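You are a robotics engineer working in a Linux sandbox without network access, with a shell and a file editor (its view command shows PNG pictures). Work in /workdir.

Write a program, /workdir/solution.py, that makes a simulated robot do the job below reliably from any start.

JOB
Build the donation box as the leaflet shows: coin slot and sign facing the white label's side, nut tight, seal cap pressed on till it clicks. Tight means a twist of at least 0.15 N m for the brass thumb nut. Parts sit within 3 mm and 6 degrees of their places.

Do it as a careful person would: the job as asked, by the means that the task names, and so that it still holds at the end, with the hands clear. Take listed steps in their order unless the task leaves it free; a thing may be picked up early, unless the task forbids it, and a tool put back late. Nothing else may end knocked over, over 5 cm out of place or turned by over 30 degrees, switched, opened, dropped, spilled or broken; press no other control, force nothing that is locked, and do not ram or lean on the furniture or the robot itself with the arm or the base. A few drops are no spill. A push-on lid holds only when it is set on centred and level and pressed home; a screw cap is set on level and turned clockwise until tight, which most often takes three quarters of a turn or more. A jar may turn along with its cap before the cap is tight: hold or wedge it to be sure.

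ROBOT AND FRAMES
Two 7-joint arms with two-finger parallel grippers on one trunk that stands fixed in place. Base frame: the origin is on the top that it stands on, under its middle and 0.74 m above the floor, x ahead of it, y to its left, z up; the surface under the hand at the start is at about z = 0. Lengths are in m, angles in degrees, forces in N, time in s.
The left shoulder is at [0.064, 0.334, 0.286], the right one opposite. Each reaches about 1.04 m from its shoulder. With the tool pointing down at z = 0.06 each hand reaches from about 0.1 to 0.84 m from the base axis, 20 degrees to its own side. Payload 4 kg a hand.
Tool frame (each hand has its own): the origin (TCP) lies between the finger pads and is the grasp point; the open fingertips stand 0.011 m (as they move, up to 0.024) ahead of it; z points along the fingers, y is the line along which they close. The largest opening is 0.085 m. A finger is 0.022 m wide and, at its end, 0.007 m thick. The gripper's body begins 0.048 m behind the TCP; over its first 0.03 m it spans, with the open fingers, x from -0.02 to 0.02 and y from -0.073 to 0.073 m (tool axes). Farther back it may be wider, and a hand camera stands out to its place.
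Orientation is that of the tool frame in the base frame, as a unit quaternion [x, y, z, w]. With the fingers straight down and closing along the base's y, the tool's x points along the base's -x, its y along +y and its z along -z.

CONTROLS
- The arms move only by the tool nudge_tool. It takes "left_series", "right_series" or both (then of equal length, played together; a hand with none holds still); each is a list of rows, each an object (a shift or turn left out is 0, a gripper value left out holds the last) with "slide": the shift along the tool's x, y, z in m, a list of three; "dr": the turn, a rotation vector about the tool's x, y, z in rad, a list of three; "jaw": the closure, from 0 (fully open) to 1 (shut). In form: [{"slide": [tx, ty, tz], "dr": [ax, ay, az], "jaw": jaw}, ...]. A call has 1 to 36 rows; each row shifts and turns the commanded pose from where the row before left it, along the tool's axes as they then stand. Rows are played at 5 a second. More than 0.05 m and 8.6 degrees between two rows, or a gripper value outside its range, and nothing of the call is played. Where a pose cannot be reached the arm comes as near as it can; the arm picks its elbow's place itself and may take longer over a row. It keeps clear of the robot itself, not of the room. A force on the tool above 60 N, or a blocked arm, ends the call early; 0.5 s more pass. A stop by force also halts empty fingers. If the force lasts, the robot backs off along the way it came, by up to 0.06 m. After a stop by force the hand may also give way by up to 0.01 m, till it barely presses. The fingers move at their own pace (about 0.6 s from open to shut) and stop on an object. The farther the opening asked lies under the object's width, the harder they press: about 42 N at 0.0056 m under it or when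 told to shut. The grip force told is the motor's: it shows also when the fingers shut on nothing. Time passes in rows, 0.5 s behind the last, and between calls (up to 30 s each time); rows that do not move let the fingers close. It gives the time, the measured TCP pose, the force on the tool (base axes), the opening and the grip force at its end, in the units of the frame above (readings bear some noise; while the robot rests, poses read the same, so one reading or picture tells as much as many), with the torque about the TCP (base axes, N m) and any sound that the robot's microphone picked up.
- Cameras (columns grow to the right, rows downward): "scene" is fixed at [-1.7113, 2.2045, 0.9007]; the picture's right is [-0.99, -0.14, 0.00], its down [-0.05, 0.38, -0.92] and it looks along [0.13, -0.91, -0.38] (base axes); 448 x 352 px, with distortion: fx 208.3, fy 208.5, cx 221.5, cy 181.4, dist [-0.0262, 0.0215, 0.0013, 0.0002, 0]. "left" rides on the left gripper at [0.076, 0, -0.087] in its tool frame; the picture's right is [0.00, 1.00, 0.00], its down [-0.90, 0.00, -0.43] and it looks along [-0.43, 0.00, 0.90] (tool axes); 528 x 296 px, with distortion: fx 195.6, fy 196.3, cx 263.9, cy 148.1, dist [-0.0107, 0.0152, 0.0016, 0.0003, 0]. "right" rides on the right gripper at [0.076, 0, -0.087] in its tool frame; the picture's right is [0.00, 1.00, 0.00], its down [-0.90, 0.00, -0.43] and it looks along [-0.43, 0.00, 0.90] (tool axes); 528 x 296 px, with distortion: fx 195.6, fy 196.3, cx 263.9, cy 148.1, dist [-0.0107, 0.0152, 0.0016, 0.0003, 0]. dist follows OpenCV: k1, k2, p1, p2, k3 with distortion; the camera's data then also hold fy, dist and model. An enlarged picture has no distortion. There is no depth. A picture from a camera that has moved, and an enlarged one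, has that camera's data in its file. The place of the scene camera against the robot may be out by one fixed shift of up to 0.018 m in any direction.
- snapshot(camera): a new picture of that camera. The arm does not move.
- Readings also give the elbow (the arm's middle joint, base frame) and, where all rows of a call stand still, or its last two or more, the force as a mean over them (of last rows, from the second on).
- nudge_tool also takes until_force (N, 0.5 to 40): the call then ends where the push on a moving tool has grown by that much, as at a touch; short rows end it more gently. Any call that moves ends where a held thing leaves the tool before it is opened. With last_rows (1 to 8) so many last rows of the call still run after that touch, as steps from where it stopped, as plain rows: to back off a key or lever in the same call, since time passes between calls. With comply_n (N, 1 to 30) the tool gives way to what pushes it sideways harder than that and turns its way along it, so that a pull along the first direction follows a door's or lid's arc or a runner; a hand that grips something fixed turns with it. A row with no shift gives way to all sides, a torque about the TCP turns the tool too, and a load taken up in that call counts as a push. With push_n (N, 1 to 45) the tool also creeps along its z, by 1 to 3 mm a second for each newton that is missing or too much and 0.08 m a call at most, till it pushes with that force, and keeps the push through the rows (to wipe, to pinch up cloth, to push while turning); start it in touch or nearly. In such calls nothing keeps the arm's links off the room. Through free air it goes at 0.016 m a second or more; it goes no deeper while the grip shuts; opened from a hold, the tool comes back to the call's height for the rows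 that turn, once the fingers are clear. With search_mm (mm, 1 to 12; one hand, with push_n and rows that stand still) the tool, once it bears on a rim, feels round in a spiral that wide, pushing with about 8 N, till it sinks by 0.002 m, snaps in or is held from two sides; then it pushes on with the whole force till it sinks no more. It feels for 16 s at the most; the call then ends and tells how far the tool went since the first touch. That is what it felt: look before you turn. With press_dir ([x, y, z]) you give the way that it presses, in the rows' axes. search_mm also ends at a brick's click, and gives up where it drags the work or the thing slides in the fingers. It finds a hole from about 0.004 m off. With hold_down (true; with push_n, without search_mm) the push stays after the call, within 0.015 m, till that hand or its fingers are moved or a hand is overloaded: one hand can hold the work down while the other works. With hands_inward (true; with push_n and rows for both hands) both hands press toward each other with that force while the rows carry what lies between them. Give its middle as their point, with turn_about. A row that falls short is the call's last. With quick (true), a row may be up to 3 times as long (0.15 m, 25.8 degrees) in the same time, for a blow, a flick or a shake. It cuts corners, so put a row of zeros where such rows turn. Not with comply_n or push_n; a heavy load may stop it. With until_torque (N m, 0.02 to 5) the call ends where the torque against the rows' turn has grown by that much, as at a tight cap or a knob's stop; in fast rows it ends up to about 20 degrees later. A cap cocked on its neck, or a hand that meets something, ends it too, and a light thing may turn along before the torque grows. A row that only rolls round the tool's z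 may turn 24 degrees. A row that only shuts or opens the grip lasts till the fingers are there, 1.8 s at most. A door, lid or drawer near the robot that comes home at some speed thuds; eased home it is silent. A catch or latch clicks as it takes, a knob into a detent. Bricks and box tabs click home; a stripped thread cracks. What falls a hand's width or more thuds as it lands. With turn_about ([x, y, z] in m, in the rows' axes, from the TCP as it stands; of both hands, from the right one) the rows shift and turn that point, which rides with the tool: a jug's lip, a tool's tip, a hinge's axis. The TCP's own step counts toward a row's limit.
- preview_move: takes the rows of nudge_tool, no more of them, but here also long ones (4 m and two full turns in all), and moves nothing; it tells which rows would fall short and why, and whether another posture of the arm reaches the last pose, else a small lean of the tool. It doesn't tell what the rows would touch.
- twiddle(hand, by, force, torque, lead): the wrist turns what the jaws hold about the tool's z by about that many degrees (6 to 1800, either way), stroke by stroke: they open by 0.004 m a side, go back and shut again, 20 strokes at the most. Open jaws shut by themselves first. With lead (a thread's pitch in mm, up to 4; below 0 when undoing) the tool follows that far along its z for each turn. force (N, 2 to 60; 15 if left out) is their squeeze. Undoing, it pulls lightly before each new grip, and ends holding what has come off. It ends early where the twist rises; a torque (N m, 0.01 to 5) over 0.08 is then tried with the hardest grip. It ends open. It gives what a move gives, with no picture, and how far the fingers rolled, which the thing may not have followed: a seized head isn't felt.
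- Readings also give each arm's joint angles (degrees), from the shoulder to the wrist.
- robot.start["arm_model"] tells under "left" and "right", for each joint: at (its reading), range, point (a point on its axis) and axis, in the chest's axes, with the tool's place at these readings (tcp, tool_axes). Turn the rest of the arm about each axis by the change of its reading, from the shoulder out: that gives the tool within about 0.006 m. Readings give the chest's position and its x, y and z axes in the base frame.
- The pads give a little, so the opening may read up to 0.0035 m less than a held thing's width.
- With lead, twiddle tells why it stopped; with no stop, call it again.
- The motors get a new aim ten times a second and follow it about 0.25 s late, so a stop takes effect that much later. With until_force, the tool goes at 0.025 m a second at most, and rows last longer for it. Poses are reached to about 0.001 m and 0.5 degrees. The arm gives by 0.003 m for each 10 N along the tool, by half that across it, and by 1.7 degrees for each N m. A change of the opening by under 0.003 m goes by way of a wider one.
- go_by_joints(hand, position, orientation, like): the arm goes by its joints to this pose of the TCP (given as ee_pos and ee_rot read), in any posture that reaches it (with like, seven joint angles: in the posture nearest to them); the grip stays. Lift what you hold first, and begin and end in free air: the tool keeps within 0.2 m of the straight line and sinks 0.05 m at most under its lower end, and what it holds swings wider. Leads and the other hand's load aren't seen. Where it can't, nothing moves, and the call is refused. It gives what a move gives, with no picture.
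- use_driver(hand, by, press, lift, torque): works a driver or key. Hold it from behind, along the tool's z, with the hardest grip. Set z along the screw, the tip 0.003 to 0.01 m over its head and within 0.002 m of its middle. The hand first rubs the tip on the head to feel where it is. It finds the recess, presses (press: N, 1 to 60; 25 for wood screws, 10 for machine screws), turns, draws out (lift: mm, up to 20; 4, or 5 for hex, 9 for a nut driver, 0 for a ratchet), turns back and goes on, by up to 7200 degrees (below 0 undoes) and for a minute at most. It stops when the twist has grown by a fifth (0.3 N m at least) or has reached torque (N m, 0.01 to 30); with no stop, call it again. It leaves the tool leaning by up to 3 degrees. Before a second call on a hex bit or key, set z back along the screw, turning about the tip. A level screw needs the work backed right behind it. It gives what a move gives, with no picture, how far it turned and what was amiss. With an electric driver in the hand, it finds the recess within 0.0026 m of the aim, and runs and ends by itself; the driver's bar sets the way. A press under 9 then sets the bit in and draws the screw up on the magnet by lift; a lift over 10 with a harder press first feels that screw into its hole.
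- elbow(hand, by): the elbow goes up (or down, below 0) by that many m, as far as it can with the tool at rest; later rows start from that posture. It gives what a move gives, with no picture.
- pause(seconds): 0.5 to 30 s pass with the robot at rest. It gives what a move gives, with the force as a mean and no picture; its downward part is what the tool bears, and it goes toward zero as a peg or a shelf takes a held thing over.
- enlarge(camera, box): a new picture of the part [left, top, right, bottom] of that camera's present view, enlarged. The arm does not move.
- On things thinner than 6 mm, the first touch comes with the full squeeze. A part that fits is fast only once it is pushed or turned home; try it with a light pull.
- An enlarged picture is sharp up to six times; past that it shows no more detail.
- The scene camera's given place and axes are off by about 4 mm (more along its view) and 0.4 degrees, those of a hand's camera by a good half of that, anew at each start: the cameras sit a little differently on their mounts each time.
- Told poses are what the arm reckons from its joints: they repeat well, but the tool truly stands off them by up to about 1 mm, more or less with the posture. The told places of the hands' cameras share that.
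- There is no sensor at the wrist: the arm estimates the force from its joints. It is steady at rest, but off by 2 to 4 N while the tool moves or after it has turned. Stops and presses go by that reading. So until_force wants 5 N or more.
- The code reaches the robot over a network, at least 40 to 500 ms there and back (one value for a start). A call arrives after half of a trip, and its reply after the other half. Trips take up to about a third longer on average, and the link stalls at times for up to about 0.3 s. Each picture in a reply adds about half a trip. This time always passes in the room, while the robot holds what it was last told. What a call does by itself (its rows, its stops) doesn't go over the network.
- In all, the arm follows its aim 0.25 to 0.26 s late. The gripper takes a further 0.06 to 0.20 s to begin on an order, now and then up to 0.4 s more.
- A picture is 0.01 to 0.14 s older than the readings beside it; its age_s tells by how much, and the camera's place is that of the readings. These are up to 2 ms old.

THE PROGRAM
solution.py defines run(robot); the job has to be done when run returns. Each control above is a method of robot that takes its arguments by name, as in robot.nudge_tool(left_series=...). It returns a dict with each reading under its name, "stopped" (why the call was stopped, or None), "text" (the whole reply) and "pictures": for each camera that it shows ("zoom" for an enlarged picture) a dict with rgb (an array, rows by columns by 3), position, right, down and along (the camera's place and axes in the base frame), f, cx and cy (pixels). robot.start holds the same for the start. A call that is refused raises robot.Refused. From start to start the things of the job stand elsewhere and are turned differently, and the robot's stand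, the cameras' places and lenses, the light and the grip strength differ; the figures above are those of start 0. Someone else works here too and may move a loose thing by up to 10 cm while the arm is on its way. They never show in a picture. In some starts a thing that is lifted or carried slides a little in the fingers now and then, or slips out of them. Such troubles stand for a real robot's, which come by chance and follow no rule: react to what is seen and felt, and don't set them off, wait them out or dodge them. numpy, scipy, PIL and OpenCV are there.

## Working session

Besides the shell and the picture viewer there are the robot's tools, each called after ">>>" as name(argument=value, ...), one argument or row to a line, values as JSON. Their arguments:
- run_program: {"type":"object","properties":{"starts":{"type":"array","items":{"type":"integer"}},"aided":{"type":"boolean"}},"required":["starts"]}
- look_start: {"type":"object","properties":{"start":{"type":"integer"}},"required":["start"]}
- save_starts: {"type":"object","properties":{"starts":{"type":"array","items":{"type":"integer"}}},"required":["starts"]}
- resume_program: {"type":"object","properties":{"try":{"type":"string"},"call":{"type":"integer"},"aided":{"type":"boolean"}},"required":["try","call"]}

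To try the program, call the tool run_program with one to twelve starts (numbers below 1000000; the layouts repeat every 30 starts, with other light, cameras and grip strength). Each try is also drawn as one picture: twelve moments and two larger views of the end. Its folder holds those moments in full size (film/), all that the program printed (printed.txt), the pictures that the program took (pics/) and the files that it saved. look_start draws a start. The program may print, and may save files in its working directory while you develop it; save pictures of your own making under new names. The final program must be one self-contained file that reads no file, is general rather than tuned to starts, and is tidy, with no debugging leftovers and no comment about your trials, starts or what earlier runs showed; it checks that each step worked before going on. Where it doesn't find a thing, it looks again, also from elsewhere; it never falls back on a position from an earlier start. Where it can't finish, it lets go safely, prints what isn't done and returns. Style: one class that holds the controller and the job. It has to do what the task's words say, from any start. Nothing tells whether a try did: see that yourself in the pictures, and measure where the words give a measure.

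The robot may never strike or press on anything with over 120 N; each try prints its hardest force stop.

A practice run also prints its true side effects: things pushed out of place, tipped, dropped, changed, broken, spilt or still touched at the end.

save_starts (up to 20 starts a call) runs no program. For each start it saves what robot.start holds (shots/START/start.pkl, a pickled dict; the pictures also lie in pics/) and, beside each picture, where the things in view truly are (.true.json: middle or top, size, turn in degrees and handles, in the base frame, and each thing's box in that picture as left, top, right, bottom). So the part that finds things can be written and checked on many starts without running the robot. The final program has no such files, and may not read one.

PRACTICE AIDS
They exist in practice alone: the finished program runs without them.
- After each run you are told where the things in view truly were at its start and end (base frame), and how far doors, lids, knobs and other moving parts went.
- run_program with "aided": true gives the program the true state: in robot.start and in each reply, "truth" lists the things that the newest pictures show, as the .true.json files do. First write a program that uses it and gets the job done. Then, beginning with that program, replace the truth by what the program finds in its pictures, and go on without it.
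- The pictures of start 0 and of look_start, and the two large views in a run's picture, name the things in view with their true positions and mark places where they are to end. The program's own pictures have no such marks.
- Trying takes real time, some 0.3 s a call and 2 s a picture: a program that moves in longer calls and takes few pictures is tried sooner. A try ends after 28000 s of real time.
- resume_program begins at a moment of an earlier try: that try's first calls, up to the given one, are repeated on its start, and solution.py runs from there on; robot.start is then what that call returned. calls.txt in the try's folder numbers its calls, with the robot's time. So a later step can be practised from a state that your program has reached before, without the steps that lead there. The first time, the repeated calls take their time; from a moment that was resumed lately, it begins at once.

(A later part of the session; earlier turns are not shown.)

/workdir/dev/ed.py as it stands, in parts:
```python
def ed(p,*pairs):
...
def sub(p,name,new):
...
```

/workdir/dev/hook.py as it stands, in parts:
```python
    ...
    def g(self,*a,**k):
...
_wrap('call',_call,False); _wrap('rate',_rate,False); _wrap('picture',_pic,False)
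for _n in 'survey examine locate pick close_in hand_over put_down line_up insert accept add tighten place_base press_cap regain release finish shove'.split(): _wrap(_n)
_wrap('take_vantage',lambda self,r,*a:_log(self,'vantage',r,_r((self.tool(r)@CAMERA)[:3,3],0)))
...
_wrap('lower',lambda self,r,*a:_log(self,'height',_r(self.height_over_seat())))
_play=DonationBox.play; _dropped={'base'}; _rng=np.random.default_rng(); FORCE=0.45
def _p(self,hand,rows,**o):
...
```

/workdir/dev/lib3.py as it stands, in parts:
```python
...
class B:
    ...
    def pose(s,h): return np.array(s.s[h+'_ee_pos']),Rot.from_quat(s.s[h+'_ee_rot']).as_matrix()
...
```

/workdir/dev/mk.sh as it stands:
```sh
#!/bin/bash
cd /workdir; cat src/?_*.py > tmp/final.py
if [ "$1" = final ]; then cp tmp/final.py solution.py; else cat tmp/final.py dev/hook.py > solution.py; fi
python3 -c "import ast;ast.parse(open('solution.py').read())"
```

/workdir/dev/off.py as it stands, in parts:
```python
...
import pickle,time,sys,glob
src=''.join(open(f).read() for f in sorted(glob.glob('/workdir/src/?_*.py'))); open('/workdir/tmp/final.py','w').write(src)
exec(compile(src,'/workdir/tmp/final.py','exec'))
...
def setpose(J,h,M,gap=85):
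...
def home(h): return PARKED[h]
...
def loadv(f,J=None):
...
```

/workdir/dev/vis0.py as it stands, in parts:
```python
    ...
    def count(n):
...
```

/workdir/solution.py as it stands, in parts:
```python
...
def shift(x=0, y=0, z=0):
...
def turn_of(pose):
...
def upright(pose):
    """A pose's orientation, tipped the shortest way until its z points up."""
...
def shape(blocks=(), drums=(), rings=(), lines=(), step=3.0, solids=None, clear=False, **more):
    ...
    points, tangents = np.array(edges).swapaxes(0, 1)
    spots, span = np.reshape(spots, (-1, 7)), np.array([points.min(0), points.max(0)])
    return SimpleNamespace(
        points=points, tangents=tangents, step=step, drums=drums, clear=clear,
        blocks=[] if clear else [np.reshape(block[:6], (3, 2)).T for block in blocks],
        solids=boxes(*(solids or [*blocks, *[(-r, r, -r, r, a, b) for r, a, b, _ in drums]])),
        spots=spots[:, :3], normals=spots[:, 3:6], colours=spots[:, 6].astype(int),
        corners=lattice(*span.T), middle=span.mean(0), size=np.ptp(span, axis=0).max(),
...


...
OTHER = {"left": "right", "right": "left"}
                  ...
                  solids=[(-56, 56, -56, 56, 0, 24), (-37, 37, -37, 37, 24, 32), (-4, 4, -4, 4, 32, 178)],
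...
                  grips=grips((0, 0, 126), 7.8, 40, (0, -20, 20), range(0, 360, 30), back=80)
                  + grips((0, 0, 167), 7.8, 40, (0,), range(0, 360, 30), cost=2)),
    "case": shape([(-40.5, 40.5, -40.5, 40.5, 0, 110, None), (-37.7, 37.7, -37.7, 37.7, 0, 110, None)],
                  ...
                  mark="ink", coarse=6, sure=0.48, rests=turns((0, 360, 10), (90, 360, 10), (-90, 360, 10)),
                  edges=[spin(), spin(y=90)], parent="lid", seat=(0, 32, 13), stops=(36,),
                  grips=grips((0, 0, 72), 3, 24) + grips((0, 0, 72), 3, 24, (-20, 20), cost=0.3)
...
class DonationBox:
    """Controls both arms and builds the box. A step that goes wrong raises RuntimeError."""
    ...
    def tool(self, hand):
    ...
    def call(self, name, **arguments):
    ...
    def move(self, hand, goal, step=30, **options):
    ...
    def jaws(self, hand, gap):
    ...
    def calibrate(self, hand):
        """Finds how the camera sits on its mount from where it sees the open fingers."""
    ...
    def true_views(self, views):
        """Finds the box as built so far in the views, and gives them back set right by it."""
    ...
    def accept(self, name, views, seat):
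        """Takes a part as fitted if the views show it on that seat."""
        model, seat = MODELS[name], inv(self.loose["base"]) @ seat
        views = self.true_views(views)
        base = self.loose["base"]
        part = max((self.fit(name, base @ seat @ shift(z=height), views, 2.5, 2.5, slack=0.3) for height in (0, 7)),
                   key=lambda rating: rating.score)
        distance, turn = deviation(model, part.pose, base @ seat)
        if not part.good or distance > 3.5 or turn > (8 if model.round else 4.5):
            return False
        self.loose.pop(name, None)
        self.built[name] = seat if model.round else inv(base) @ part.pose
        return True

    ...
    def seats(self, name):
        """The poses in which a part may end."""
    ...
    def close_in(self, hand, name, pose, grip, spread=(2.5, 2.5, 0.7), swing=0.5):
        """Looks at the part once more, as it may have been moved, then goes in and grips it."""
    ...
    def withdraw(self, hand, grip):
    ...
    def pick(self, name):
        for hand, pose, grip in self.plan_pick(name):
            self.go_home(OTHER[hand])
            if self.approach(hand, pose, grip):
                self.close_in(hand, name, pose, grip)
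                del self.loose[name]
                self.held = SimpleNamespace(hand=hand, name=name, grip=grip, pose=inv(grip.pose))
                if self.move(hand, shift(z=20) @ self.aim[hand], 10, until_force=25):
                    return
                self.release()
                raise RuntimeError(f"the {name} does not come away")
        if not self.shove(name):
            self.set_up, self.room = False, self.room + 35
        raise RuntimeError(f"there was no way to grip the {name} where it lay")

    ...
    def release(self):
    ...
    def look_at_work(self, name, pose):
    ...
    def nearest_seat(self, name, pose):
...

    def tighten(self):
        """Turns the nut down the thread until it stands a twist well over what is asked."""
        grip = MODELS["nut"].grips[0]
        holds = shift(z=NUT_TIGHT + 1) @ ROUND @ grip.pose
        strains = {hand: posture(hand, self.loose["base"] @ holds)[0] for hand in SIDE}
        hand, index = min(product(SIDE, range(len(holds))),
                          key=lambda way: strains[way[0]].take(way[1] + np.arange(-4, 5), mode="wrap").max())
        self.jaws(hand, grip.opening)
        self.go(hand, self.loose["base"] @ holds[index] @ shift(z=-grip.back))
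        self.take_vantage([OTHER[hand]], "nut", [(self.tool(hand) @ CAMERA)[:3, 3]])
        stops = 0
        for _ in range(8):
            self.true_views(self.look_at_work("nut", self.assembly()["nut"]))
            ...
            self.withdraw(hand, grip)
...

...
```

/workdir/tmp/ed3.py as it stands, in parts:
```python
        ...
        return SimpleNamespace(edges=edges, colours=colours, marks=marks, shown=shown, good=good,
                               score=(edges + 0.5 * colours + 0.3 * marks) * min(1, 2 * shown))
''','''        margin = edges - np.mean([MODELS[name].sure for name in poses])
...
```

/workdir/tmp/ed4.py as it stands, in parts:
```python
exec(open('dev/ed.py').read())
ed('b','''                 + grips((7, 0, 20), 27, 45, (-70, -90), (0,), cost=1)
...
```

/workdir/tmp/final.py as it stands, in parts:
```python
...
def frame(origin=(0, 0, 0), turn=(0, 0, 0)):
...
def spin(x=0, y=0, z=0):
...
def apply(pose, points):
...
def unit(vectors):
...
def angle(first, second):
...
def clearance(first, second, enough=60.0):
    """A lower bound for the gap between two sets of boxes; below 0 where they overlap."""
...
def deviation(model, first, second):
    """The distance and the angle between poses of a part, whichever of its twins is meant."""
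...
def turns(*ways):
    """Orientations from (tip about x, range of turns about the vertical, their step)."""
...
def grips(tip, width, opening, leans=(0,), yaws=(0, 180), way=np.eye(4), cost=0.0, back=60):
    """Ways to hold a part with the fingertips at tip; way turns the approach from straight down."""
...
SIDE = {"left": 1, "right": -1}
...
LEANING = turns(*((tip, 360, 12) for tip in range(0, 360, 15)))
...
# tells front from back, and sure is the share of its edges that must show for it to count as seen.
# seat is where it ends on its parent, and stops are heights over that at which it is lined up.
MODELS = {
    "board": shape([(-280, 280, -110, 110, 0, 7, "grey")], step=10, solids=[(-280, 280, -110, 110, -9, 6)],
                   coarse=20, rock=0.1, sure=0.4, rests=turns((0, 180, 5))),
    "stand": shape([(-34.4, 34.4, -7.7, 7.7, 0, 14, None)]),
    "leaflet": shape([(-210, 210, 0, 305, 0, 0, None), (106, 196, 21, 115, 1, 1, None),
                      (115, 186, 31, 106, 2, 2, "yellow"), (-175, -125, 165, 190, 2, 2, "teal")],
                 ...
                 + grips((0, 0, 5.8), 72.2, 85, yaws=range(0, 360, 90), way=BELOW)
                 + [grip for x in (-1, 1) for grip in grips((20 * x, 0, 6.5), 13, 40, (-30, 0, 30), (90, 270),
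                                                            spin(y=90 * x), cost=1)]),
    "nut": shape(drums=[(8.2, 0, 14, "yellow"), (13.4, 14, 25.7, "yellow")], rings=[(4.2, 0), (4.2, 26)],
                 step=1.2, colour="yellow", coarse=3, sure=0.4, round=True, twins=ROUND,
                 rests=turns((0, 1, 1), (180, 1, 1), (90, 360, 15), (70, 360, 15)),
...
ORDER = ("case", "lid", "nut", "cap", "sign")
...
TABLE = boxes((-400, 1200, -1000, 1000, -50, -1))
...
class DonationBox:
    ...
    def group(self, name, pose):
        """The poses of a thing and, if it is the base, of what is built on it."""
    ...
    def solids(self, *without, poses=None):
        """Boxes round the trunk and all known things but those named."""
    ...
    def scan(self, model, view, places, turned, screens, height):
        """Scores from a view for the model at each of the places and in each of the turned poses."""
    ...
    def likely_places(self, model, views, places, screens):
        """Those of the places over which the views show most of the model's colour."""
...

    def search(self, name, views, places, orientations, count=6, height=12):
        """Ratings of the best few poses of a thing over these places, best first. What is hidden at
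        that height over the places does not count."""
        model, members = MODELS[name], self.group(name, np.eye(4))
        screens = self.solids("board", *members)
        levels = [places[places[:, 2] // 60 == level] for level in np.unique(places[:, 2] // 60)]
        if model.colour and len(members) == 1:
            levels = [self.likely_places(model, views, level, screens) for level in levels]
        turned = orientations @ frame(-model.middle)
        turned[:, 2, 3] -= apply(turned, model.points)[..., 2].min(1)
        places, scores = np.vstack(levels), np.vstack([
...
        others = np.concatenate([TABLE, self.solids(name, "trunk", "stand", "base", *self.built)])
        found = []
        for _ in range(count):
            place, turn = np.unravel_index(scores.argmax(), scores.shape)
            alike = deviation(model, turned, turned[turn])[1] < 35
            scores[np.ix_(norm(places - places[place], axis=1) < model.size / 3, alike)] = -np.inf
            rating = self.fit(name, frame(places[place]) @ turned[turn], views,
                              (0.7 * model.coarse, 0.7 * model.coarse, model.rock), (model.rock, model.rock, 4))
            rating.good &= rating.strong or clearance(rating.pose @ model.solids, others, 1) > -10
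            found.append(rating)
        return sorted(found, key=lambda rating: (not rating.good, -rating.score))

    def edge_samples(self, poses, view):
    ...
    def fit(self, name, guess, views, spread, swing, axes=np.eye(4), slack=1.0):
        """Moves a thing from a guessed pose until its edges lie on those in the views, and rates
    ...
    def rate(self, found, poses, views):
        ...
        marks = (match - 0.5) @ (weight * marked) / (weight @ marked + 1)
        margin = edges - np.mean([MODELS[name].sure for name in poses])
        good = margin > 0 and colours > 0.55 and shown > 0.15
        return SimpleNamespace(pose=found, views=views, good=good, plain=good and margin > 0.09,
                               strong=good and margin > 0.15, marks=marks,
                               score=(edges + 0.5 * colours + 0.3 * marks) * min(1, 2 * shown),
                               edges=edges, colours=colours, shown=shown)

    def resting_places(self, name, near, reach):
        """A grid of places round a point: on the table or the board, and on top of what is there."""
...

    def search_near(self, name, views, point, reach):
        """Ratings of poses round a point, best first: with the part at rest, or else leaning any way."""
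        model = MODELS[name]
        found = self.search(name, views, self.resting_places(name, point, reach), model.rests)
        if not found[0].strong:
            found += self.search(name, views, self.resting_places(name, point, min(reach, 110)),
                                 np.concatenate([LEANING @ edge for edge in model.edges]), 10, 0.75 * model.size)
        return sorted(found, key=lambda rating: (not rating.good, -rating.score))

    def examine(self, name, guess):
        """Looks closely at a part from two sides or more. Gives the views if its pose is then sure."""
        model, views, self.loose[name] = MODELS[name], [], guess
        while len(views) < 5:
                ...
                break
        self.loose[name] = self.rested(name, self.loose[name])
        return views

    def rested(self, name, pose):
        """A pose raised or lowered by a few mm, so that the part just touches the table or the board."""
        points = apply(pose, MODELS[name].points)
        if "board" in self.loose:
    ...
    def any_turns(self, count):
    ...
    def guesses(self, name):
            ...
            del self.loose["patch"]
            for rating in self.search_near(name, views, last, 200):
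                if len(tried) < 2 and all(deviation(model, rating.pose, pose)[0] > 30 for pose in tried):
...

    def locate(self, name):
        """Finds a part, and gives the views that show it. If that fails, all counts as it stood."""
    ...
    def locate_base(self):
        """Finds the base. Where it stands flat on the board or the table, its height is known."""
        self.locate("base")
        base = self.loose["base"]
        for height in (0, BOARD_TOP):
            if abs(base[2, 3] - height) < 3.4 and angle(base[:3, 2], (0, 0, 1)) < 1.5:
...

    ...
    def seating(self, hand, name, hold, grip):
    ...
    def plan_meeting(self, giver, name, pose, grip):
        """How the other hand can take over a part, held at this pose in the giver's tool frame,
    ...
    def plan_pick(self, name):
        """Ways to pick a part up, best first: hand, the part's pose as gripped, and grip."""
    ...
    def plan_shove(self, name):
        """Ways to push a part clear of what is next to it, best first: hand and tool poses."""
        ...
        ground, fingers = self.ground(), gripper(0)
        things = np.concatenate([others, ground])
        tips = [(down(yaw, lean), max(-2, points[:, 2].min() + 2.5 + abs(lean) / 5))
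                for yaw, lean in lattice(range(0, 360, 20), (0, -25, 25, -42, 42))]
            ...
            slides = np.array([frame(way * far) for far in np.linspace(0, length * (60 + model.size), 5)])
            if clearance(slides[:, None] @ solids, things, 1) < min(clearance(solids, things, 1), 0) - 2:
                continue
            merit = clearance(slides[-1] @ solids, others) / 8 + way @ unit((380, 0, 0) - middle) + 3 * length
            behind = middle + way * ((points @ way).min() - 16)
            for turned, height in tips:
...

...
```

View /workdir/tmp/m.png

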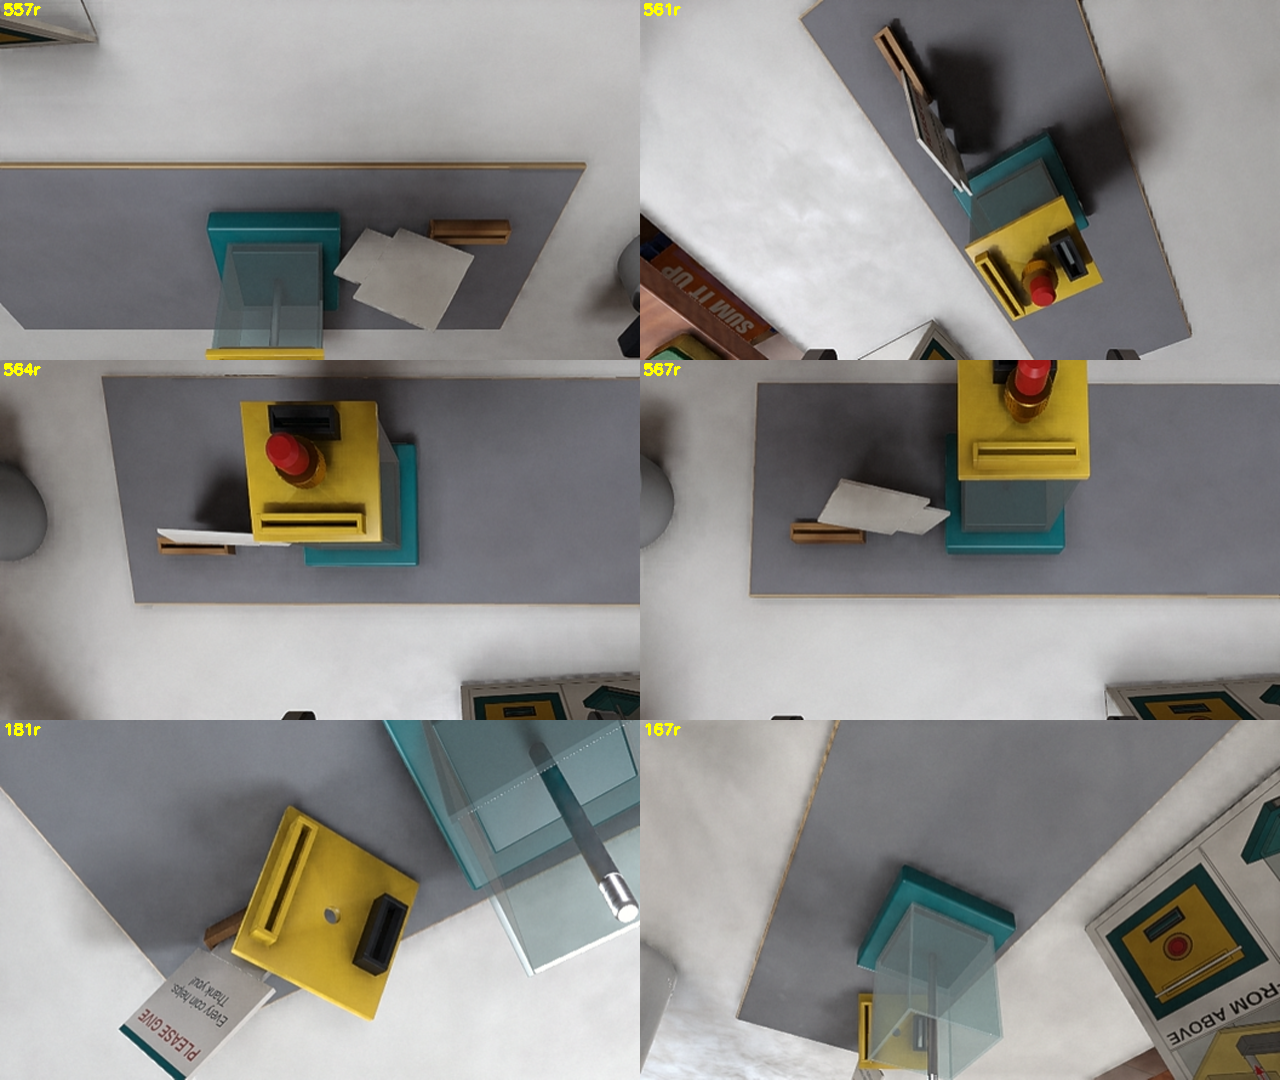

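```bash
cd /workdir; python3 - <<'E'
exec(open('dev/ed.py').read())
sub('d','search','''
    def search(self, name, views, places, orientations, count=6, height=12):
        """Ratings of the best few poses of a thing over these places, best first. What is hidden at
        that height over the places does not count."""
        model, members = MODELS[name], self.group(name, np.eye(4))
        screens = self.solids("board", *members)
        levels = [places[places[:, 2] // 60 == level] for level in np.unique(places[:, 2] // 60)]
        if model.colour and len(members) == 1:
            levels = [self.likely_places(model, views, level, screens) for level in levels]
        turned = orientations @ frame(-model.middle)
        turned[:, 2, 3] -= apply(turned, model.points)[..., 2].min(1)
        places, scores = np.vstack(levels), np.vstack([
            sum(self.scan(model, view, level, turned, screens, height) for view in views) for level in levels])
        others = np.concatenate([TABLE, self.solids(name, "trunk", "stand", "base", *self.built)])
        found, step, rock = [], 0.7 * model.coarse, model.rock
        for rows in [len(levels[0])] * count + [len(places)] * (3 if len(levels) > 1 else 0):
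            place, turn = np.unravel_index(scores[:rows].argmax(), scores.shape)
            alike = deviation(model, turned, turned[turn])[1] < 35
            scores[np.ix_(norm(places - places[place], axis=1) < model.size / 3, alike)] = -np.inf
            rating = self.fit(name, frame(places[place]) @ turned[turn], views, (step, step, rock), (rock, rock, 4))
            rating.good &= rating.strong or clearance(rating.pose @ model.solids, others, 1) > -10
            found.append(rating)
        return sorted(found, key=lambda rating: (not rating.good, -rating.score))
''')
ed('d','''        margin = edges - np.mean([MODELS[name].sure for name in poses])
''','''        margin = edges - (MODELS[next(iter(poses))].sure if len(poses) == 1 else 0.4)
''')
sub('e','search_near','''
    def search_near(self, name, views, point, reach):
        """Ratings of poses round a point, best first: of the part at rest, else leaning on an edge,
        else any way up."""
        model, close = MODELS[name], self.resting_places(name, point, min(reach, 110))
        found = self.search(name, views, self.resting_places(name, point, reach), model.rests)
        leaning = np.concatenate([LEANING @ edge for edge in model.edges])
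        for turned in [leaning] + [self.any_turns(3000)] * (not model.round):
            if not any(rating.strong for rating in found):
                found += self.search(name, views, close, turned, 10, 0.75 * model.size)
        return sorted(found, key=lambda rating: (not rating.good, -rating.score))
''')
ed('e','self.search_near(name, views, last, 200)','self.search_near(name, views, last, 230)',
'''        self.locate("base")
        base = self.loose["base"]
''','''        before = self.loose.get("base")
        self.locate("base")
        if self.built:
            self.loose["base"] = min(self.loose["base"] @ turns((0, 360, 90)),
                                     key=lambda pose: angle(pose[:3, 0], before[:3, 0]))
        base = self.loose["base"]
''')
ed('b','step=1.2, colour="yellow", coarse=3, sure=0.4,','step=1.2, colour="yellow", coarse=3, sure=0.48,',
'''13, 40, (-30, 0, 30), (90, 270),
                                                            spin(y=90 * x), cost=1)]),''',
'''13, 40, (-50, -25, 0, 25, 50),
                                                            (90, 270), spin(y=90 * x), cost=1)
                    + grips((32 * x, -20, 6.5), 13, 40, (-30, 0, 30), way=spin(x=90), cost=1.5)]
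                 + grips((0, 23, 12.7), 25.5, 50, (-30, 0, 30), way=spin(x=-90), cost=1.5)),''')
ed('f','''        things = np.concatenate([others, ground])
''','''        things, fixed = np.concatenate([others, ground]), self.solids("board", "stand", "base", *ORDER)
''',
'''            if clearance(slides[:, None] @ solids, things, 1) < min(clearance(solids, things, 1), 0) - 2:
                continue
            merit = clearance(slides[-1] @ solids, others) / 8 + way @ unit((380, 0, 0) - middle) + 3 * length
''','''            if clearance(slides[:, None] @ solids, fixed, 1) < min(clearance(solids, fixed, 1), 0) - 2:
                continue
            merit = (clearance(slides[-1] @ solids, others) / 8 + clearance(slides[:, None] @ solids, things, 0)
                     + way @ unit((380, 0, 0) - middle) + 3 * length)
''')
E
cat > dev/t3.py <<'E'
exec(open('dev/off.py').read())
def views(run,a,b):
    fs=[f for f in sorted(glob.glob(f'runs/{run}/v*.pkl')) if a<=int(f[-7:-4])<=b]; L=[loadv(f) for f in fs]
    J=L[-1][0]
    for h in SIDE: setpose(J,h,home(h)); J.aim[h]=home(h)
    return J,[l[1] for l in L],L[-1][2]['truth']
def show(k,f,t0):
    print(k,f'{time.time()-t0:.0f}s')
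    for r in f[:3]: print('  ',r.good,r.strong,round(r.edges,2),round(r.score,2),apply(r.pose,[MODELS[k].middle])[0])
def plans(J,k):
    p=[(h,g.pose[:3,3],bool(np.isfinite(J.seating(h,k,g.pose,g)[0]) or J.plan_meeting(h,k,inv(g.pose),g))) for (h,_,g),i in zip(J.plan_pick(k),range(2))]; print('pick',p)
    o=J.plan_shove(k); print('shove',len(o),[(h,r[1][:3,3],r[-1][:3,3]) for h,r in o[:1]])
if sys.argv[1]=='a':
    J,vs,t=views('032_start2',556,567); last=J.loose.pop('patch')[:3,3]; t0=time.time(); f=J.search_near('sign',vs,last,230); show('sign',f,t0); J.loose['sign']=f[0].pose; plans(J,'sign')
else:
    J,vs,t=views('032_start15',193,205); last=J.loose.pop('patch')[:3,3]; t0=time.time(); show('nut',J.search_near('nut',vs,last,230),t0)
    J,vs,t=views('032_start15',224,263); t0=time.time(); show('nut',J.search('nut',vs,J.resting_places('nut',(430,-50),650),MODELS['nut'].rests),t0)
    J,vs,t=views('032_start1',156,167); last=J.loose.pop('patch')[:3,3]; t0=time.time(); show('lid',J.search_near('lid',vs,last,230),t0)
    J,vs,t=views('032_start1',174,181); t0=time.time(); f=J.search_near('lid',vs,np.array([338,-243,44]),30); show('lid',f,t0); J.loose['lid']=f[0].pose; plans(J,'lid')
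E
(python3 dev/t3.py a > tmp/a.txt 2>&1 &); python3 dev/t3.py b; sleep 45; cat tmp/a.txt
```

```text
nut 11s
   True False 0.57 1.0 [ 390.05 -206.81   14.44]
   True False 0.57 0.98 [ 390.5  -214.9     9.11]
   True False 0.57 0.95 [ 387.04 -209.59    8.93]
nut 12s
   True True 0.64 1.06 [ 387.98 -211.17   12.99]
   True True 0.65 1.03 [ 386.65 -209.6     6.34]
   True False 0.62 1.01 [ 383.61 -209.     12.78]
lid 43s
   True False 0.4 0.72 [ 329.92 -228.78   53.5 ]
   False False 0.45 0.97 [ 336.01 -235.22   39.54]
   False False 0.4 0.84 [ 342.82 -236.54   47.34]
lid 5s
   True True 0.79 1.42 [ 337.53 -243.19   44.07]
   True True 0.59 1.14 [ 341.71 -248.64   36.6 ]
   True True 0.68 0.98 [ 339.22 -243.23   42.26]
pick []
shove 0 []
```

```bash
cd /workdir; python3 - <<'E'
exec(open('dev/ed.py').read())
ed('e','''        self.loose[name] = self.rested(name, self.loose[name])
        return views
''','''        self.loose[name] = self.rested(name, self.loose[name])
        for other in [part for part in ORDER if part != name and part in self.loose]:
            if clearance(self.loose[name] @ model.solids, self.loose[other] @ MODELS[other].solids, 1) < -6:
                self.astray[other] = self.loose.pop(other)
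        return views
''')
s=open('dev/t3.py').read()
s+='''
'''
s=s.replace("else:\n","elif sys.argv[1]=='c':\n    J,vs,t=views('032_start1',174,181); f=J.search_near('lid',vs,np.array([338,-243,44]),30); J.loose['lid']=f[0].pose; print(clearance(f[0].pose@MODELS['lid'].solids,J.loose['sign']@MODELS['sign'].solids)); del J.loose['sign']; print(f[0].pose); plans(J,'lid')\nelse:\n")
open('dev/t3.py','w').write(s)
E
python3 dev/t3.py c; cat tmp/a.txt
```

```text
-29.618180912662282
[[  -0.29   -0.88   -0.38  342.47]
 [   0.53   -0.48    0.7  -252.25]
 [  -0.79   -0.      0.61   36.16]
 [   0.      0.      0.      1.  ]]
pick [('right', array([-44.49,  -0.  ,   6.5 ]), True), ('right', array([-44.49,   0.  ,   6.5 ]), True)]
shove 1130 [('left', array([ 275.96, -259.69,   66.29]), array([ 416.98, -221.91,   66.29]))]
```

```bash
cd /workdir; python3 - <<'E'
exec(open('dev/ed.py').read())
ed('d','''min(1, 2 * shown),
                               edges=edges, colours=colours, shown=shown)''','''min(1, 2 * shown))''')
ed('dev/off.py',"open('/workdir/tmp/final.py','w')","src=src.replace('min(1, 2 * shown))','min(1, 2 * shown), edges=edges, colours=colours, shown=shown)'); open('/workdir/tmp/final.py','w')")
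ed('dev/mk.sh','cat tmp/final.py dev/hook.py >',"cat tmp/final.py dev/hook.py | sed 's/min(1, 2 \\* shown))/min(1, 2 * shown), edges=edges, colours=colours, shown=shown)/' >")
ed('b','''# seat is where it ends on its parent, and stops are heights over that at which it is lined up.
''','''# rests are the ways it lies, and edges turn each edge that it can lean on to the x axis.
# seat is where it ends on its parent, and stops are heights over that at which it is lined up.
''')
E
dev/mk.sh final; awk 'length>118 {print FILENAME": "FNR": "length}' src/*; grep -n "\.edges\|\.shown" src/*; sleep 30; cat tmp/a.txt; python3 -m pyflakes solution.py 2>&1 | head
```

```text
src/b_models.py: 25: 121
src/d_vision.py:267:                offsets, weights = self.edges_near(view, pixels, normals, max(3, 2.5 * doubt),
src/d_vision.py:314:            offsets, weights = self.edges_near(view, pixels, normals, 3, 0.8)
src/e_find.py:75:        leaning = np.concatenate([LEANING @ edge for edge in model.edges])
sign 183s
   True True 0.78 1.34 [273.08 -32.07  56.56]
   True False 0.52 1.04 [280.84 -32.36  76.38]
   True False 0.5 0.97 [268.47 -49.17  59.49]
pick [('left', array([-41.08,   0.  ,  74.17]), True), ('right', array([-41.08,   0.  ,  74.17]), True)]
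shove 466 [('left', array([221.4 ,   5.18,  76.51]), array([ 331.71, -105.13,   76.51]))]
python3.13: No module named pyflakes
```

```bash
cd /workdir; python3 - <<'E'
exec(open('dev/ed.py').read())
ed('b','''colour="teal", mark="pale", coarse=8, sure=0.45, rests=turns((0, 360, 10)), edges=[spin(), spin(z=90)],
''','''colour="teal", mark="pale", coarse=8, sure=0.45,
                  rests=turns((0, 360, 10)), edges=[spin(), spin(z=90)],
''')
E
dev/mk.sh final; tail -5 solution.py; cp solution.py tmp/final_v1.py
```

```text
        print("Not done: " + "; ".join(left) + "." if left else "The donation box is built.")


def run(robot):
    DonationBox(robot).build()
```

>>> run_program(
  starts=[33,34,36,39,44,47,54],
)

```text
start 33: the program ran to its end; ended at 1130 s after 506 calls; force stops 0; side effects: none; picture: runs/033_start33/film.png
truly, at the start (base frame, m): donation box base middle [0.2, -0.04, 0.096], turned -90.0 degrees; clear coin case middle [0.255, 0.092, 0.062], turned -84.0 degrees; coin slot lid middle [0.19, -0.175, 0.02], turned 0.0 degrees; appeal sign middle [0.285, -0.24, 0.055], turned -90.0 degrees; red seal cap middle [0.361, 0.105, 0.009], turned 157.0 degrees; donation box leaflet middle [0.514, 0.216, 0.133], turned -87.0 degrees; grey work board middle [0.235, -0.04, 0.011], turned -90.0 degrees; sponge middle [0.71, -0.1, 0.076]; battery middle [0.788, -0.05, 0.085], turned -137.0 degrees
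truly, at the end (base frame, m): donation box base middle [0.202, -0.041, 0.096], turned -88.0 degrees; clear coin case middle [0.203, -0.041, 0.086], turned -178.0 degrees; coin slot lid middle [0.203, -0.04, 0.147], turned -88.0 degrees; appeal sign middle [0.236, -0.039, 0.195], turned -88.0 degrees; brass thumb nut middle [0.202, -0.041, 0.16], turned 177.0 degrees; red seal cap middle [0.202, -0.041, 0.184], turned 135.0 degrees
Setback: the case has slid too far in the fingers.
Setback: the cap is not where it was.
Setback: the sign does not sit on its seat.
The donation box is built.

start 34: the program ran to its end; ended at 890 s after 324 calls; force stops 0; side effects: none; picture: runs/033_start34/film.png
truly, at the start (base frame, m): donation box base middle [0.3, 0.06, 0.096], turned -90.0 degrees; clear coin case middle [0.355, 0.192, 0.062], turned -84.0 degrees; coin slot lid middle [0.468, -0.182, 0.018], turned 75.0 degrees; appeal sign middle [0.385, -0.14, 0.055], turned -90.0 degrees; red seal cap middle [0.483, 0.142, 0.009], turned 163.0 degrees; donation box leaflet middle [0.615, 0.171, 0.133], turned -91.0 degrees; grey work board middle [0.335, 0.06, 0.011], turned -90.0 degrees; sponge middle [0.81, 0.0, 0.076]; book middle [0.901, -0.323, 0.126], turned -87.0 degrees
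truly, at the end (base frame, m): donation box base middle [0.351, 0.03, 0.096], turned -89.0 degrees; clear coin case middle [0.351, 0.03, 0.086], turned -89.0 degrees; coin slot lid middle [0.351, 0.029, 0.147], turned -90.0 degrees; appeal sign middle [0.384, 0.03, 0.195], turned -89.0 degrees; brass thumb nut middle [0.351, 0.03, 0.16], turned 51.0 degrees; red seal cap middle [0.351, 0.03, 0.184], turned 72.0 degrees
The donation box is built.

start 36: the program ran to its end; ended at 1593 s after 584 calls; force stops 0; side effects: none; picture: runs/033_start36/film.png
truly, at the start (base frame, m): donation box base middle [0.272, -0.077, 0.096], turned -89.0 degrees; clear coin case middle [0.122, 0.128, 0.055], turned 177.0 degrees; coin slot lid middle [0.265, -0.212, 0.02], turned 1.0 degrees; appeal sign middle [0.361, -0.275, 0.055], turned -89.0 degrees; donation box leaflet middle [0.551, 0.181, 0.133], turned -85.0 degrees; grey work board middle [0.307, -0.076, 0.011], turned -89.0 degrees; sponge middle [0.76, -0.1, 0.076]
truly, at the end (base frame, m): donation box base middle [0.274, -0.077, 0.096], turned -88.0 degrees; clear coin case middle [0.274, -0.077, 0.086], turned -178.0 degrees; coin slot lid middle [0.274, -0.077, 0.147], turned -88.0 degrees; appeal sign middle [0.307, -0.076, 0.195], turned -88.0 degrees; brass thumb nut middle [0.274, -0.077, 0.16], turned -56.0 degrees; red seal cap middle [0.274, -0.077, 0.184], turned -177.0 degrees
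Setback: the lid has left the fingers.
Setback: the sign has left the fingers.
Setback: there was no way to grip the sign where it lay.
Setback: there was no way to grip the sign where it lay.
Setback: the sign has left the fingers.
Setback: the sign has left the fingers.
The donation box is built.

start 39: the program ran to its end; ended at 808 s after 333 calls; force stops 0; side effects: none; picture: runs/033_start39/film.png
truly, at the start (base frame, m): donation box base middle [0.3, -0.14, 0.096], turned -90.0 degrees; clear coin case middle [0.172, -0.099, 0.055], turned -175.0 degrees; appeal sign middle [0.385, -0.34, 0.055], turned -90.0 degrees; donation box leaflet middle [0.597, 0.151, 0.133], turned -86.0 degrees; grey work board middle [0.335, -0.14, 0.011], turned -90.0 degrees; sponge middle [0.81, -0.2, 0.076]; book middle [0.902, -0.522, 0.126], turned -87.0 degrees; book middle [0.896, -0.521, 0.102], turned -92.0 degrees; battery middle [0.888, -0.15, 0.085], turned -137.0 degrees; book middle [0.901, -0.524, 0.075], turned -90.0 degrees; battery middle [0.888, -0.19, 0.085], turned -113.0 degrees
truly, at the end (base frame, m): donation box base middle [0.38, -0.001, 0.096], turned -90.0 degrees; clear coin case middle [0.379, -0.002, 0.086], turned -180.0 degrees; coin slot lid middle [0.379, -0.002, 0.147], turned -90.0 degrees; appeal sign middle [0.412, -0.001, 0.195], turned -90.0 degrees; brass thumb nut middle [0.38, -0.001, 0.16], turned -21.0 degrees; red seal cap middle [0.38, -0.001, 0.184], turned -162.0 degrees
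The donation box is built.

start 44: the program ran to its end; ended at 1215 s after 493 calls; force stops 0; side effects: none; picture: runs/033_start44/film.png
truly, at the start (base frame, m): donation box base middle [0.171, -0.098, 0.093], turned -47.0 degrees; clear coin case middle [0.355, 0.042, 0.062], turned -84.0 degrees; appeal sign middle [0.385, -0.29, 0.055], turned -90.0 degrees; donation box leaflet middle [0.589, 0.068, 0.133], turned -81.0 degrees; grey work board middle [0.335, -0.09, 0.011], turned -90.0 degrees; book middle [0.901, -0.473, 0.126], turned -87.0 degrees; book middle [0.896, -0.472, 0.102], turned -92.0 degrees; book middle [0.901, -0.474, 0.075], turned -90.0 degrees
truly, at the end (base frame, m): donation box base middle [0.336, -0.134, 0.096], turned -46.0 degrees; clear coin case middle [0.336, -0.135, 0.086], turned -136.0 degrees; coin slot lid middle [0.336, -0.135, 0.147], turned -46.0 degrees; appeal sign middle [0.361, -0.112, 0.195], turned -46.0 degrees; brass thumb nut middle [0.336, -0.134, 0.16], turned 150.0 degrees; red seal cap middle [0.336, -0.134, 0.184], turned -116.0 degrees
Setback: the lid has left the fingers.
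Setback: the lid has left the fingers.
Setback: there was no way to grip the cap where it lay.
The donation box is built.

start 47: the program ran to its end; ended at 812 s after 350 calls; force stops 0; side effects: none; picture: runs/033_start47/film.png
truly, at the start (base frame, m): donation box base middle [0.25, -0.09, 0.096], turned -90.0 degrees; clear coin case middle [0.305, 0.042, 0.062], turned -84.0 degrees; appeal sign middle [0.335, -0.29, 0.055], turned -90.0 degrees; donation box leaflet middle [0.545, 0.211, 0.133], turned -97.0 degrees; book middle [0.851, -0.473, 0.126], turned -87.0 degrees; book middle [0.846, -0.472, 0.102], turned -92.0 degrees; grey work board middle [0.285, -0.09, 0.011], turned -90.0 degrees; book middle [0.851, -0.474, 0.075], turned -90.0 degrees; sponge middle [0.76, -0.15, 0.076]
truly, at the end (base frame, m): donation box base middle [0.331, -0.121, 0.096], turned -90.0 degrees; clear coin case middle [0.331, -0.121, 0.086], turned -90.0 degrees; coin slot lid middle [0.331, -0.122, 0.147], turned -90.0 degrees; appeal sign middle [0.361, -0.122, 0.195], turned -90.0 degrees; brass thumb nut middle [0.331, -0.121, 0.16], turned 172.0 degrees; red seal cap middle [0.331, -0.121, 0.184], turned -143.0 degrees
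The donation box is built.

start 54: the program ran to its end; ended at 869 s after 396 calls; force stops 0; side effects: none; picture: runs/033_start54/film.png
truly, at the start (base frame, m): donation box base middle [0.177, -0.065, 0.093], turned 73.0 degrees; clear coin case middle [0.355, 0.092, 0.062], turned -84.0 degrees; coin slot lid middle [0.273, -0.262, 0.02], turned -29.0 degrees; appeal sign middle [0.385, -0.24, 0.055], turned -90.0 degrees; brass thumb nut middle [0.245, 0.06, 0.02], turned -101.0 degrees; red seal cap middle [0.203, 0.133, 0.009], turned -82.0 degrees; donation box leaflet middle [0.599, 0.177, 0.133], turned -88.0 degrees; grey work board middle [0.335, -0.04, 0.011], turned -90.0 degrees
truly, at the end (base frame, m): donation box base middle [0.336, -0.071, 0.096], turned 72.0 degrees; clear coin case middle [0.336, -0.071, 0.086], turned 163.0 degrees; coin slot lid middle [0.336, -0.07, 0.147], turned 73.0 degrees; appeal sign middle [0.302, -0.06, 0.195], turned 73.0 degrees; brass thumb nut middle [0.336, -0.071, 0.16], turned -116.0 degrees; red seal cap middle [0.336, -0.071, 0.184], turned 56.0 degrees
Setback: the lid has left the fingers.
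Setback: the cap does not sit on its seat.
The donation box is built.
```

```bash
cd /workdir; python3 - <<'E'
import numpy as np
R={33:((202,-41,-88),(203,-40,-88),(236,-39)),34:((351,30,-89),(351,29,-90),(384,30)),36:((274,-77,-88),(274,-77,-88),(307,-76)),39:((380,-1,-90),(379,-2,-90),(412,-1)),44:((336,-134,-46),(336,-135,-46),(361,-112)),47:((331,-121,-90),(331,-122,-90),(361,-122)),54:((336,-71,72),(336,-70,73),(302,-60))}
for s,(b,l,g) in R.items():
    o=[]
    for p in (b,l):
        a=np.radians(p[2]); d=np.array(g)-p[:2]; o.append(np.round([d@(np.cos(a),np.sin(a)),d@(-np.sin(a),np.cos(a))-32],1))
    print(s,'sign off seat (along, across) vs base',o[0],'vs lid',o[1])
E
ls runs/033_start54 runs/033_start54/film; tail -14 runs/033_start54/calls.txt; python3 -c "
import cv2;print(cv2.imread('runs/033_start54/film.png').shape)"
```

```text
33 sign off seat (along, across) vs base [-0.8  2. ] vs lid [0.2 1. ]
34 sign off seat (along, across) vs base [0.6 1. ] vs lid [-1.  1.]
36 sign off seat (along, across) vs base [0.2 1. ] vs lid [0.2 1. ]
39 sign off seat (along, across) vs base [0. 0.] vs lid [-1.  1.]
44 sign off seat (along, across) vs base [1.5 1.3] vs lid [0.8 2. ]
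47 sign off seat (along, across) vs base [ 1. -2.] vs lid [ 0. -2.]
54 sign off seat (along, across) vs base [-0.   3.7] vs lid [-0.4  3.4]
runs/033_start54:
calls.txt
film
film.png
pics
printed.txt
solution.py

runs/033_start54/film:
00_0s.png
01_34s.png
02_56s.png
03_110s.png
04_144s.png
05_187s.png
06_229s.png
07_291s.png
08_364s.png
09_510s.png
10_714s.png
11_869s.png
383 851.0 s nudge_tool
384 851.7 s nudge_tool
385 854.1 s nudge_tool
386 854.2 s enlarge
387 854.3 s enlarge
388 856.1 s nudge_tool
389 857.5 s nudge_tool
390 857.5 s enlarge
391 857.7 s enlarge
392 859.2 s nudge_tool
393 860.1 s nudge_tool
394 861.3 s nudge_tool
395 865.9 s go_by_joints
396 868.8 s go_by_joints
(1000, 1280, 3)
```

View /workdir/runs/033_start54/film.png

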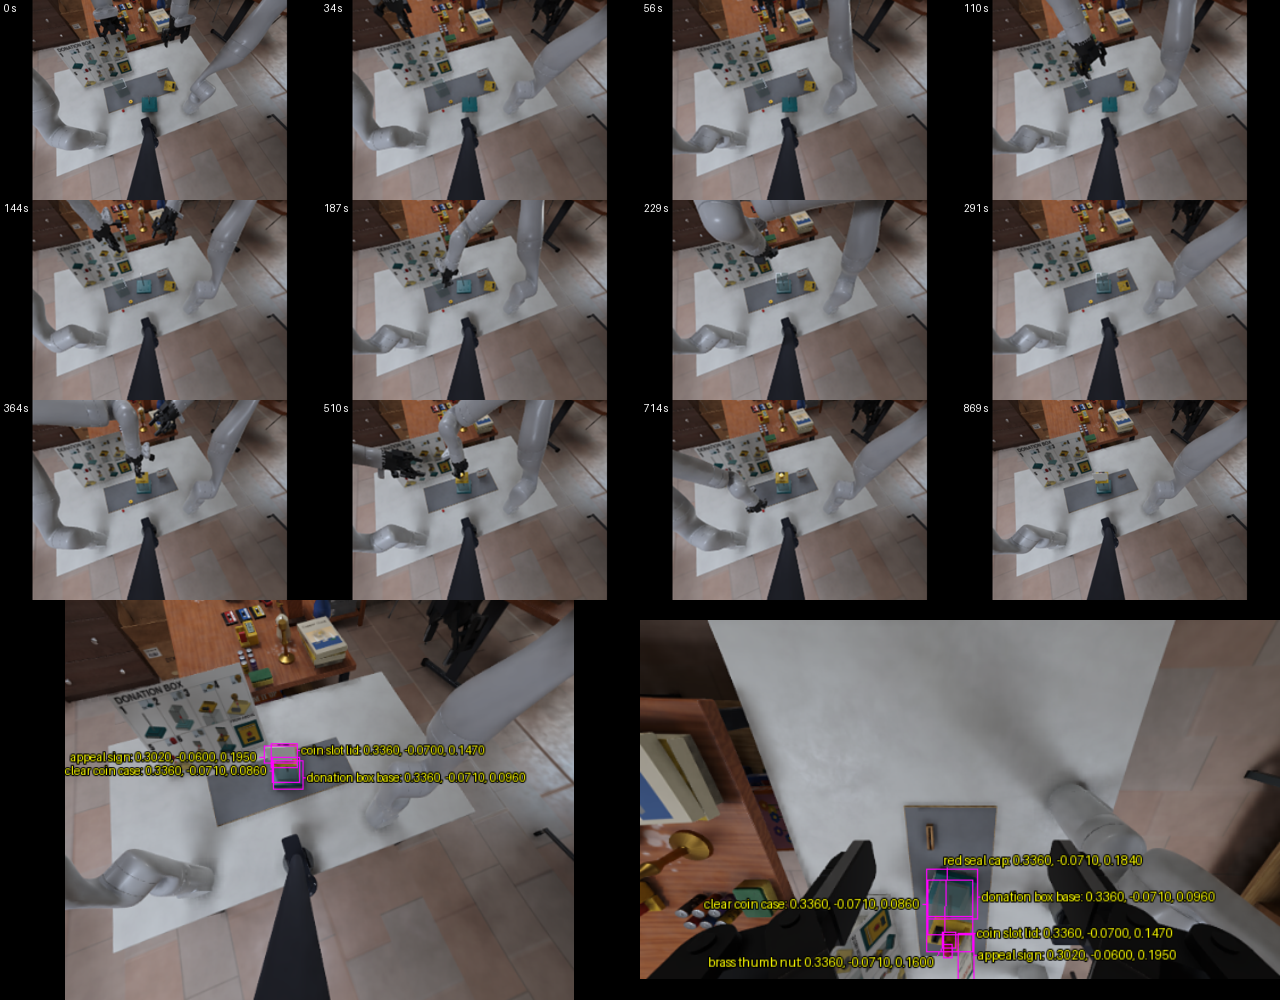

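```bash
cd /workdir; python3 - <<'E'
exec(open('dev/ed.py').read())
ed('f','''        self.release()
        seat = self.nearest_seat(name, self.loose[name])
''','''        hand, grip = self.held.hand, self.held.grip
        self.release()
        if name == "sign":
            self.straighten(hand, grip)
        seat = self.nearest_seat(name, self.loose[name])
''',
'''    def tighten(self):''','''    def straighten(self, hand, grip):
        """The sign has play in its slot. While it leans, it is gripped upright and let go again."""
        seat = self.seats("sign")[0]
        for _ in range(4):
            sign = self.fit("sign", seat, self.true_views(self.look_at_work("sign", seat)), 2.5, 2.5, slack=0.3)
            distance, turn = deviation(MODELS["sign"], sign.pose, seat)
            if not sign.good or distance > 7 or turn > 8 or angle(sign.pose[:3, 2], seat[:3, 2]) < 1.3:
                return
            foot, level = sign.pose @ shift(z=6), copy(grip)
            level.pose = inv(sign.pose) @ frame(foot[:3, 3]) @ upright(foot) @ shift(z=-6) @ grip.pose
            self.close_in(hand, "sign", sign.pose, level)
            self.withdraw(hand, grip)

    def tighten(self):''')
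ed('e','if not part.good or distance > 3.5 or turn > (8 if model.round else 4.5):','if not part.good or distance > model.leeway or turn > (8 if model.round else 4.5):')
ed('a','''**{**dict(colour=None, mark=None, rock=4, round=False, edges=[spin()], twins=np.eye(4)[None]), **more})''',
'''**{**dict(colour=None, mark=None, rock=4, round=False, edges=[spin()], twins=np.eye(4)[None],
                  leeway=3.5), **more})''')
ed('b','seat=(0, 32, 13), stops=(36,),','seat=(0, 32, 13), stops=(36,), leeway=2.6,',
'''# seat is where it ends on its parent, and stops are heights over that at which it is lined up.
''','''# seat is where it ends on its parent, leeway is how far off that it may seem to be, and stops are
# heights over the seat at which it is lined up.
''')
ed('dev/hook.py','FORCE=0.45','FORCE=0','regain release finish shove','regain release finish shove straighten')
E
dev/mk.sh; cat >> solution.py <<'E'

def run(robot):
    J=DonationBox(robot); hand=min(SIDE,key=J.gap); grip=MODELS['sign'].grips[0]
    def truth():
        J.call('snapshot',camera=OTHER[hand]); J.call('snapshot',camera=hand)
        o=[v for n,v in _T.items() if 'appeal' in n][0]; print('sign',o['centre'],o['yaw'],o['tilt'],o['foot_top_z'],flush=True)
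    J.jaws(hand,85)
    for h in SIDE: J.calibrate(h)
    J.jaws(hand,24)
    J.loose['base']=shift(336,-71,7)@spin(z=72)
    for k in ORDER[:4]: J.built[k]=shift(z=139.5 if k=='nut' else MODELS[k].seat[2])
    J.loose['sign']=J.seats('sign')[0]
    grip=min(MODELS['sign'].grips,key=lambda g:norm(turn_of(inv(J.tool(hand))@J.loose['sign']@g.pose)))
    print(hand,grip.pose[:3,3])
    for side in (0,1,-1,1,-1):
        if side:
            top=J.seats('sign')[0]@grip.pose
            J.move(hand,top,10); J.move(hand,top@shift(y=15.5*side),3); J.move(hand,top,3); J.move(hand,top@shift(z=-60),15)
        print('before',end=' '); truth()
        try: J.straighten(hand,grip)
        except RuntimeError as e: print(e)
        print('after',end=' '); truth()
E
```

```text
(no output)
```

>>> resume_program(
  try="033_start54",
  call=389,
  aided=true,
)

```text
start 54: the program ran to its end; ended at 997 s after 160 calls; force stops 0; side effects: none; picture: runs/034_start54/film.png
truly, at the start (base frame, m): donation box base middle [0.177, -0.065, 0.093], turned 73.0 degrees; clear coin case middle [0.355, 0.092, 0.062], turned -84.0 degrees; coin slot lid middle [0.273, -0.262, 0.02], turned -29.0 degrees; appeal sign middle [0.385, -0.24, 0.055], turned -90.0 degrees; brass thumb nut middle [0.245, 0.06, 0.02], turned -101.0 degrees; red seal cap middle [0.203, 0.133, 0.009], turned -82.0 degrees; donation box leaflet middle [0.599, 0.177, 0.133], turned -88.0 degrees; grey work board middle [0.335, -0.04, 0.011], turned -90.0 degrees
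truly, at the end (base frame, m): donation box base middle [0.336, -0.071, 0.096], turned 72.0 degrees; clear coin case middle [0.336, -0.071, 0.086], turned 163.0 degrees; coin slot lid middle [0.336, -0.07, 0.147], turned 73.0 degrees; appeal sign middle [0.304, -0.06, 0.195], turned 73.0 degrees; brass thumb nut middle [0.336, -0.071, 0.16], turned -116.0 degrees; red seal cap middle [0.336, -0.071, 0.184], turned 56.0 degrees; grey work board middle [0.335, -0.04, 0.011], turned -90.0 degrees; donation box leaflet middle [0.599, 0.177, 0.133], turned -88.0 degrees
right [0.00000000e+00 2.98157452e-15 9.63464035e+01]
before sign [0.302, -0.06, 0.195] 73.0 3 [0.147, 0.243]
after sign [0.304, -0.061, 0.195] 73.0 0 [0.147, 0.243]
before sign [0.307, -0.061, 0.195] 73.0 4 [0.147, 0.243]
after sign [0.307, -0.061, 0.195] 73.0 4 [0.147, 0.243]
before sign [0.302, -0.06, 0.195] 73.0 3 [0.147, 0.243]
after sign [0.305, -0.061, 0.195] 73.0 0 [0.147, 0.243]
before sign [0.307, -0.061, 0.195] 73.0 4 [0.147, 0.243]
after sign [0.306, -0.061, 0.195] 73.0 3 [0.147, 0.243]
before sign [0.302, -0.059, 0.195] 73.0 4 [0.147, 0.243]
after sign [0.304, -0.06, 0.195] 73.0 0 [0.147, 0.243]
```

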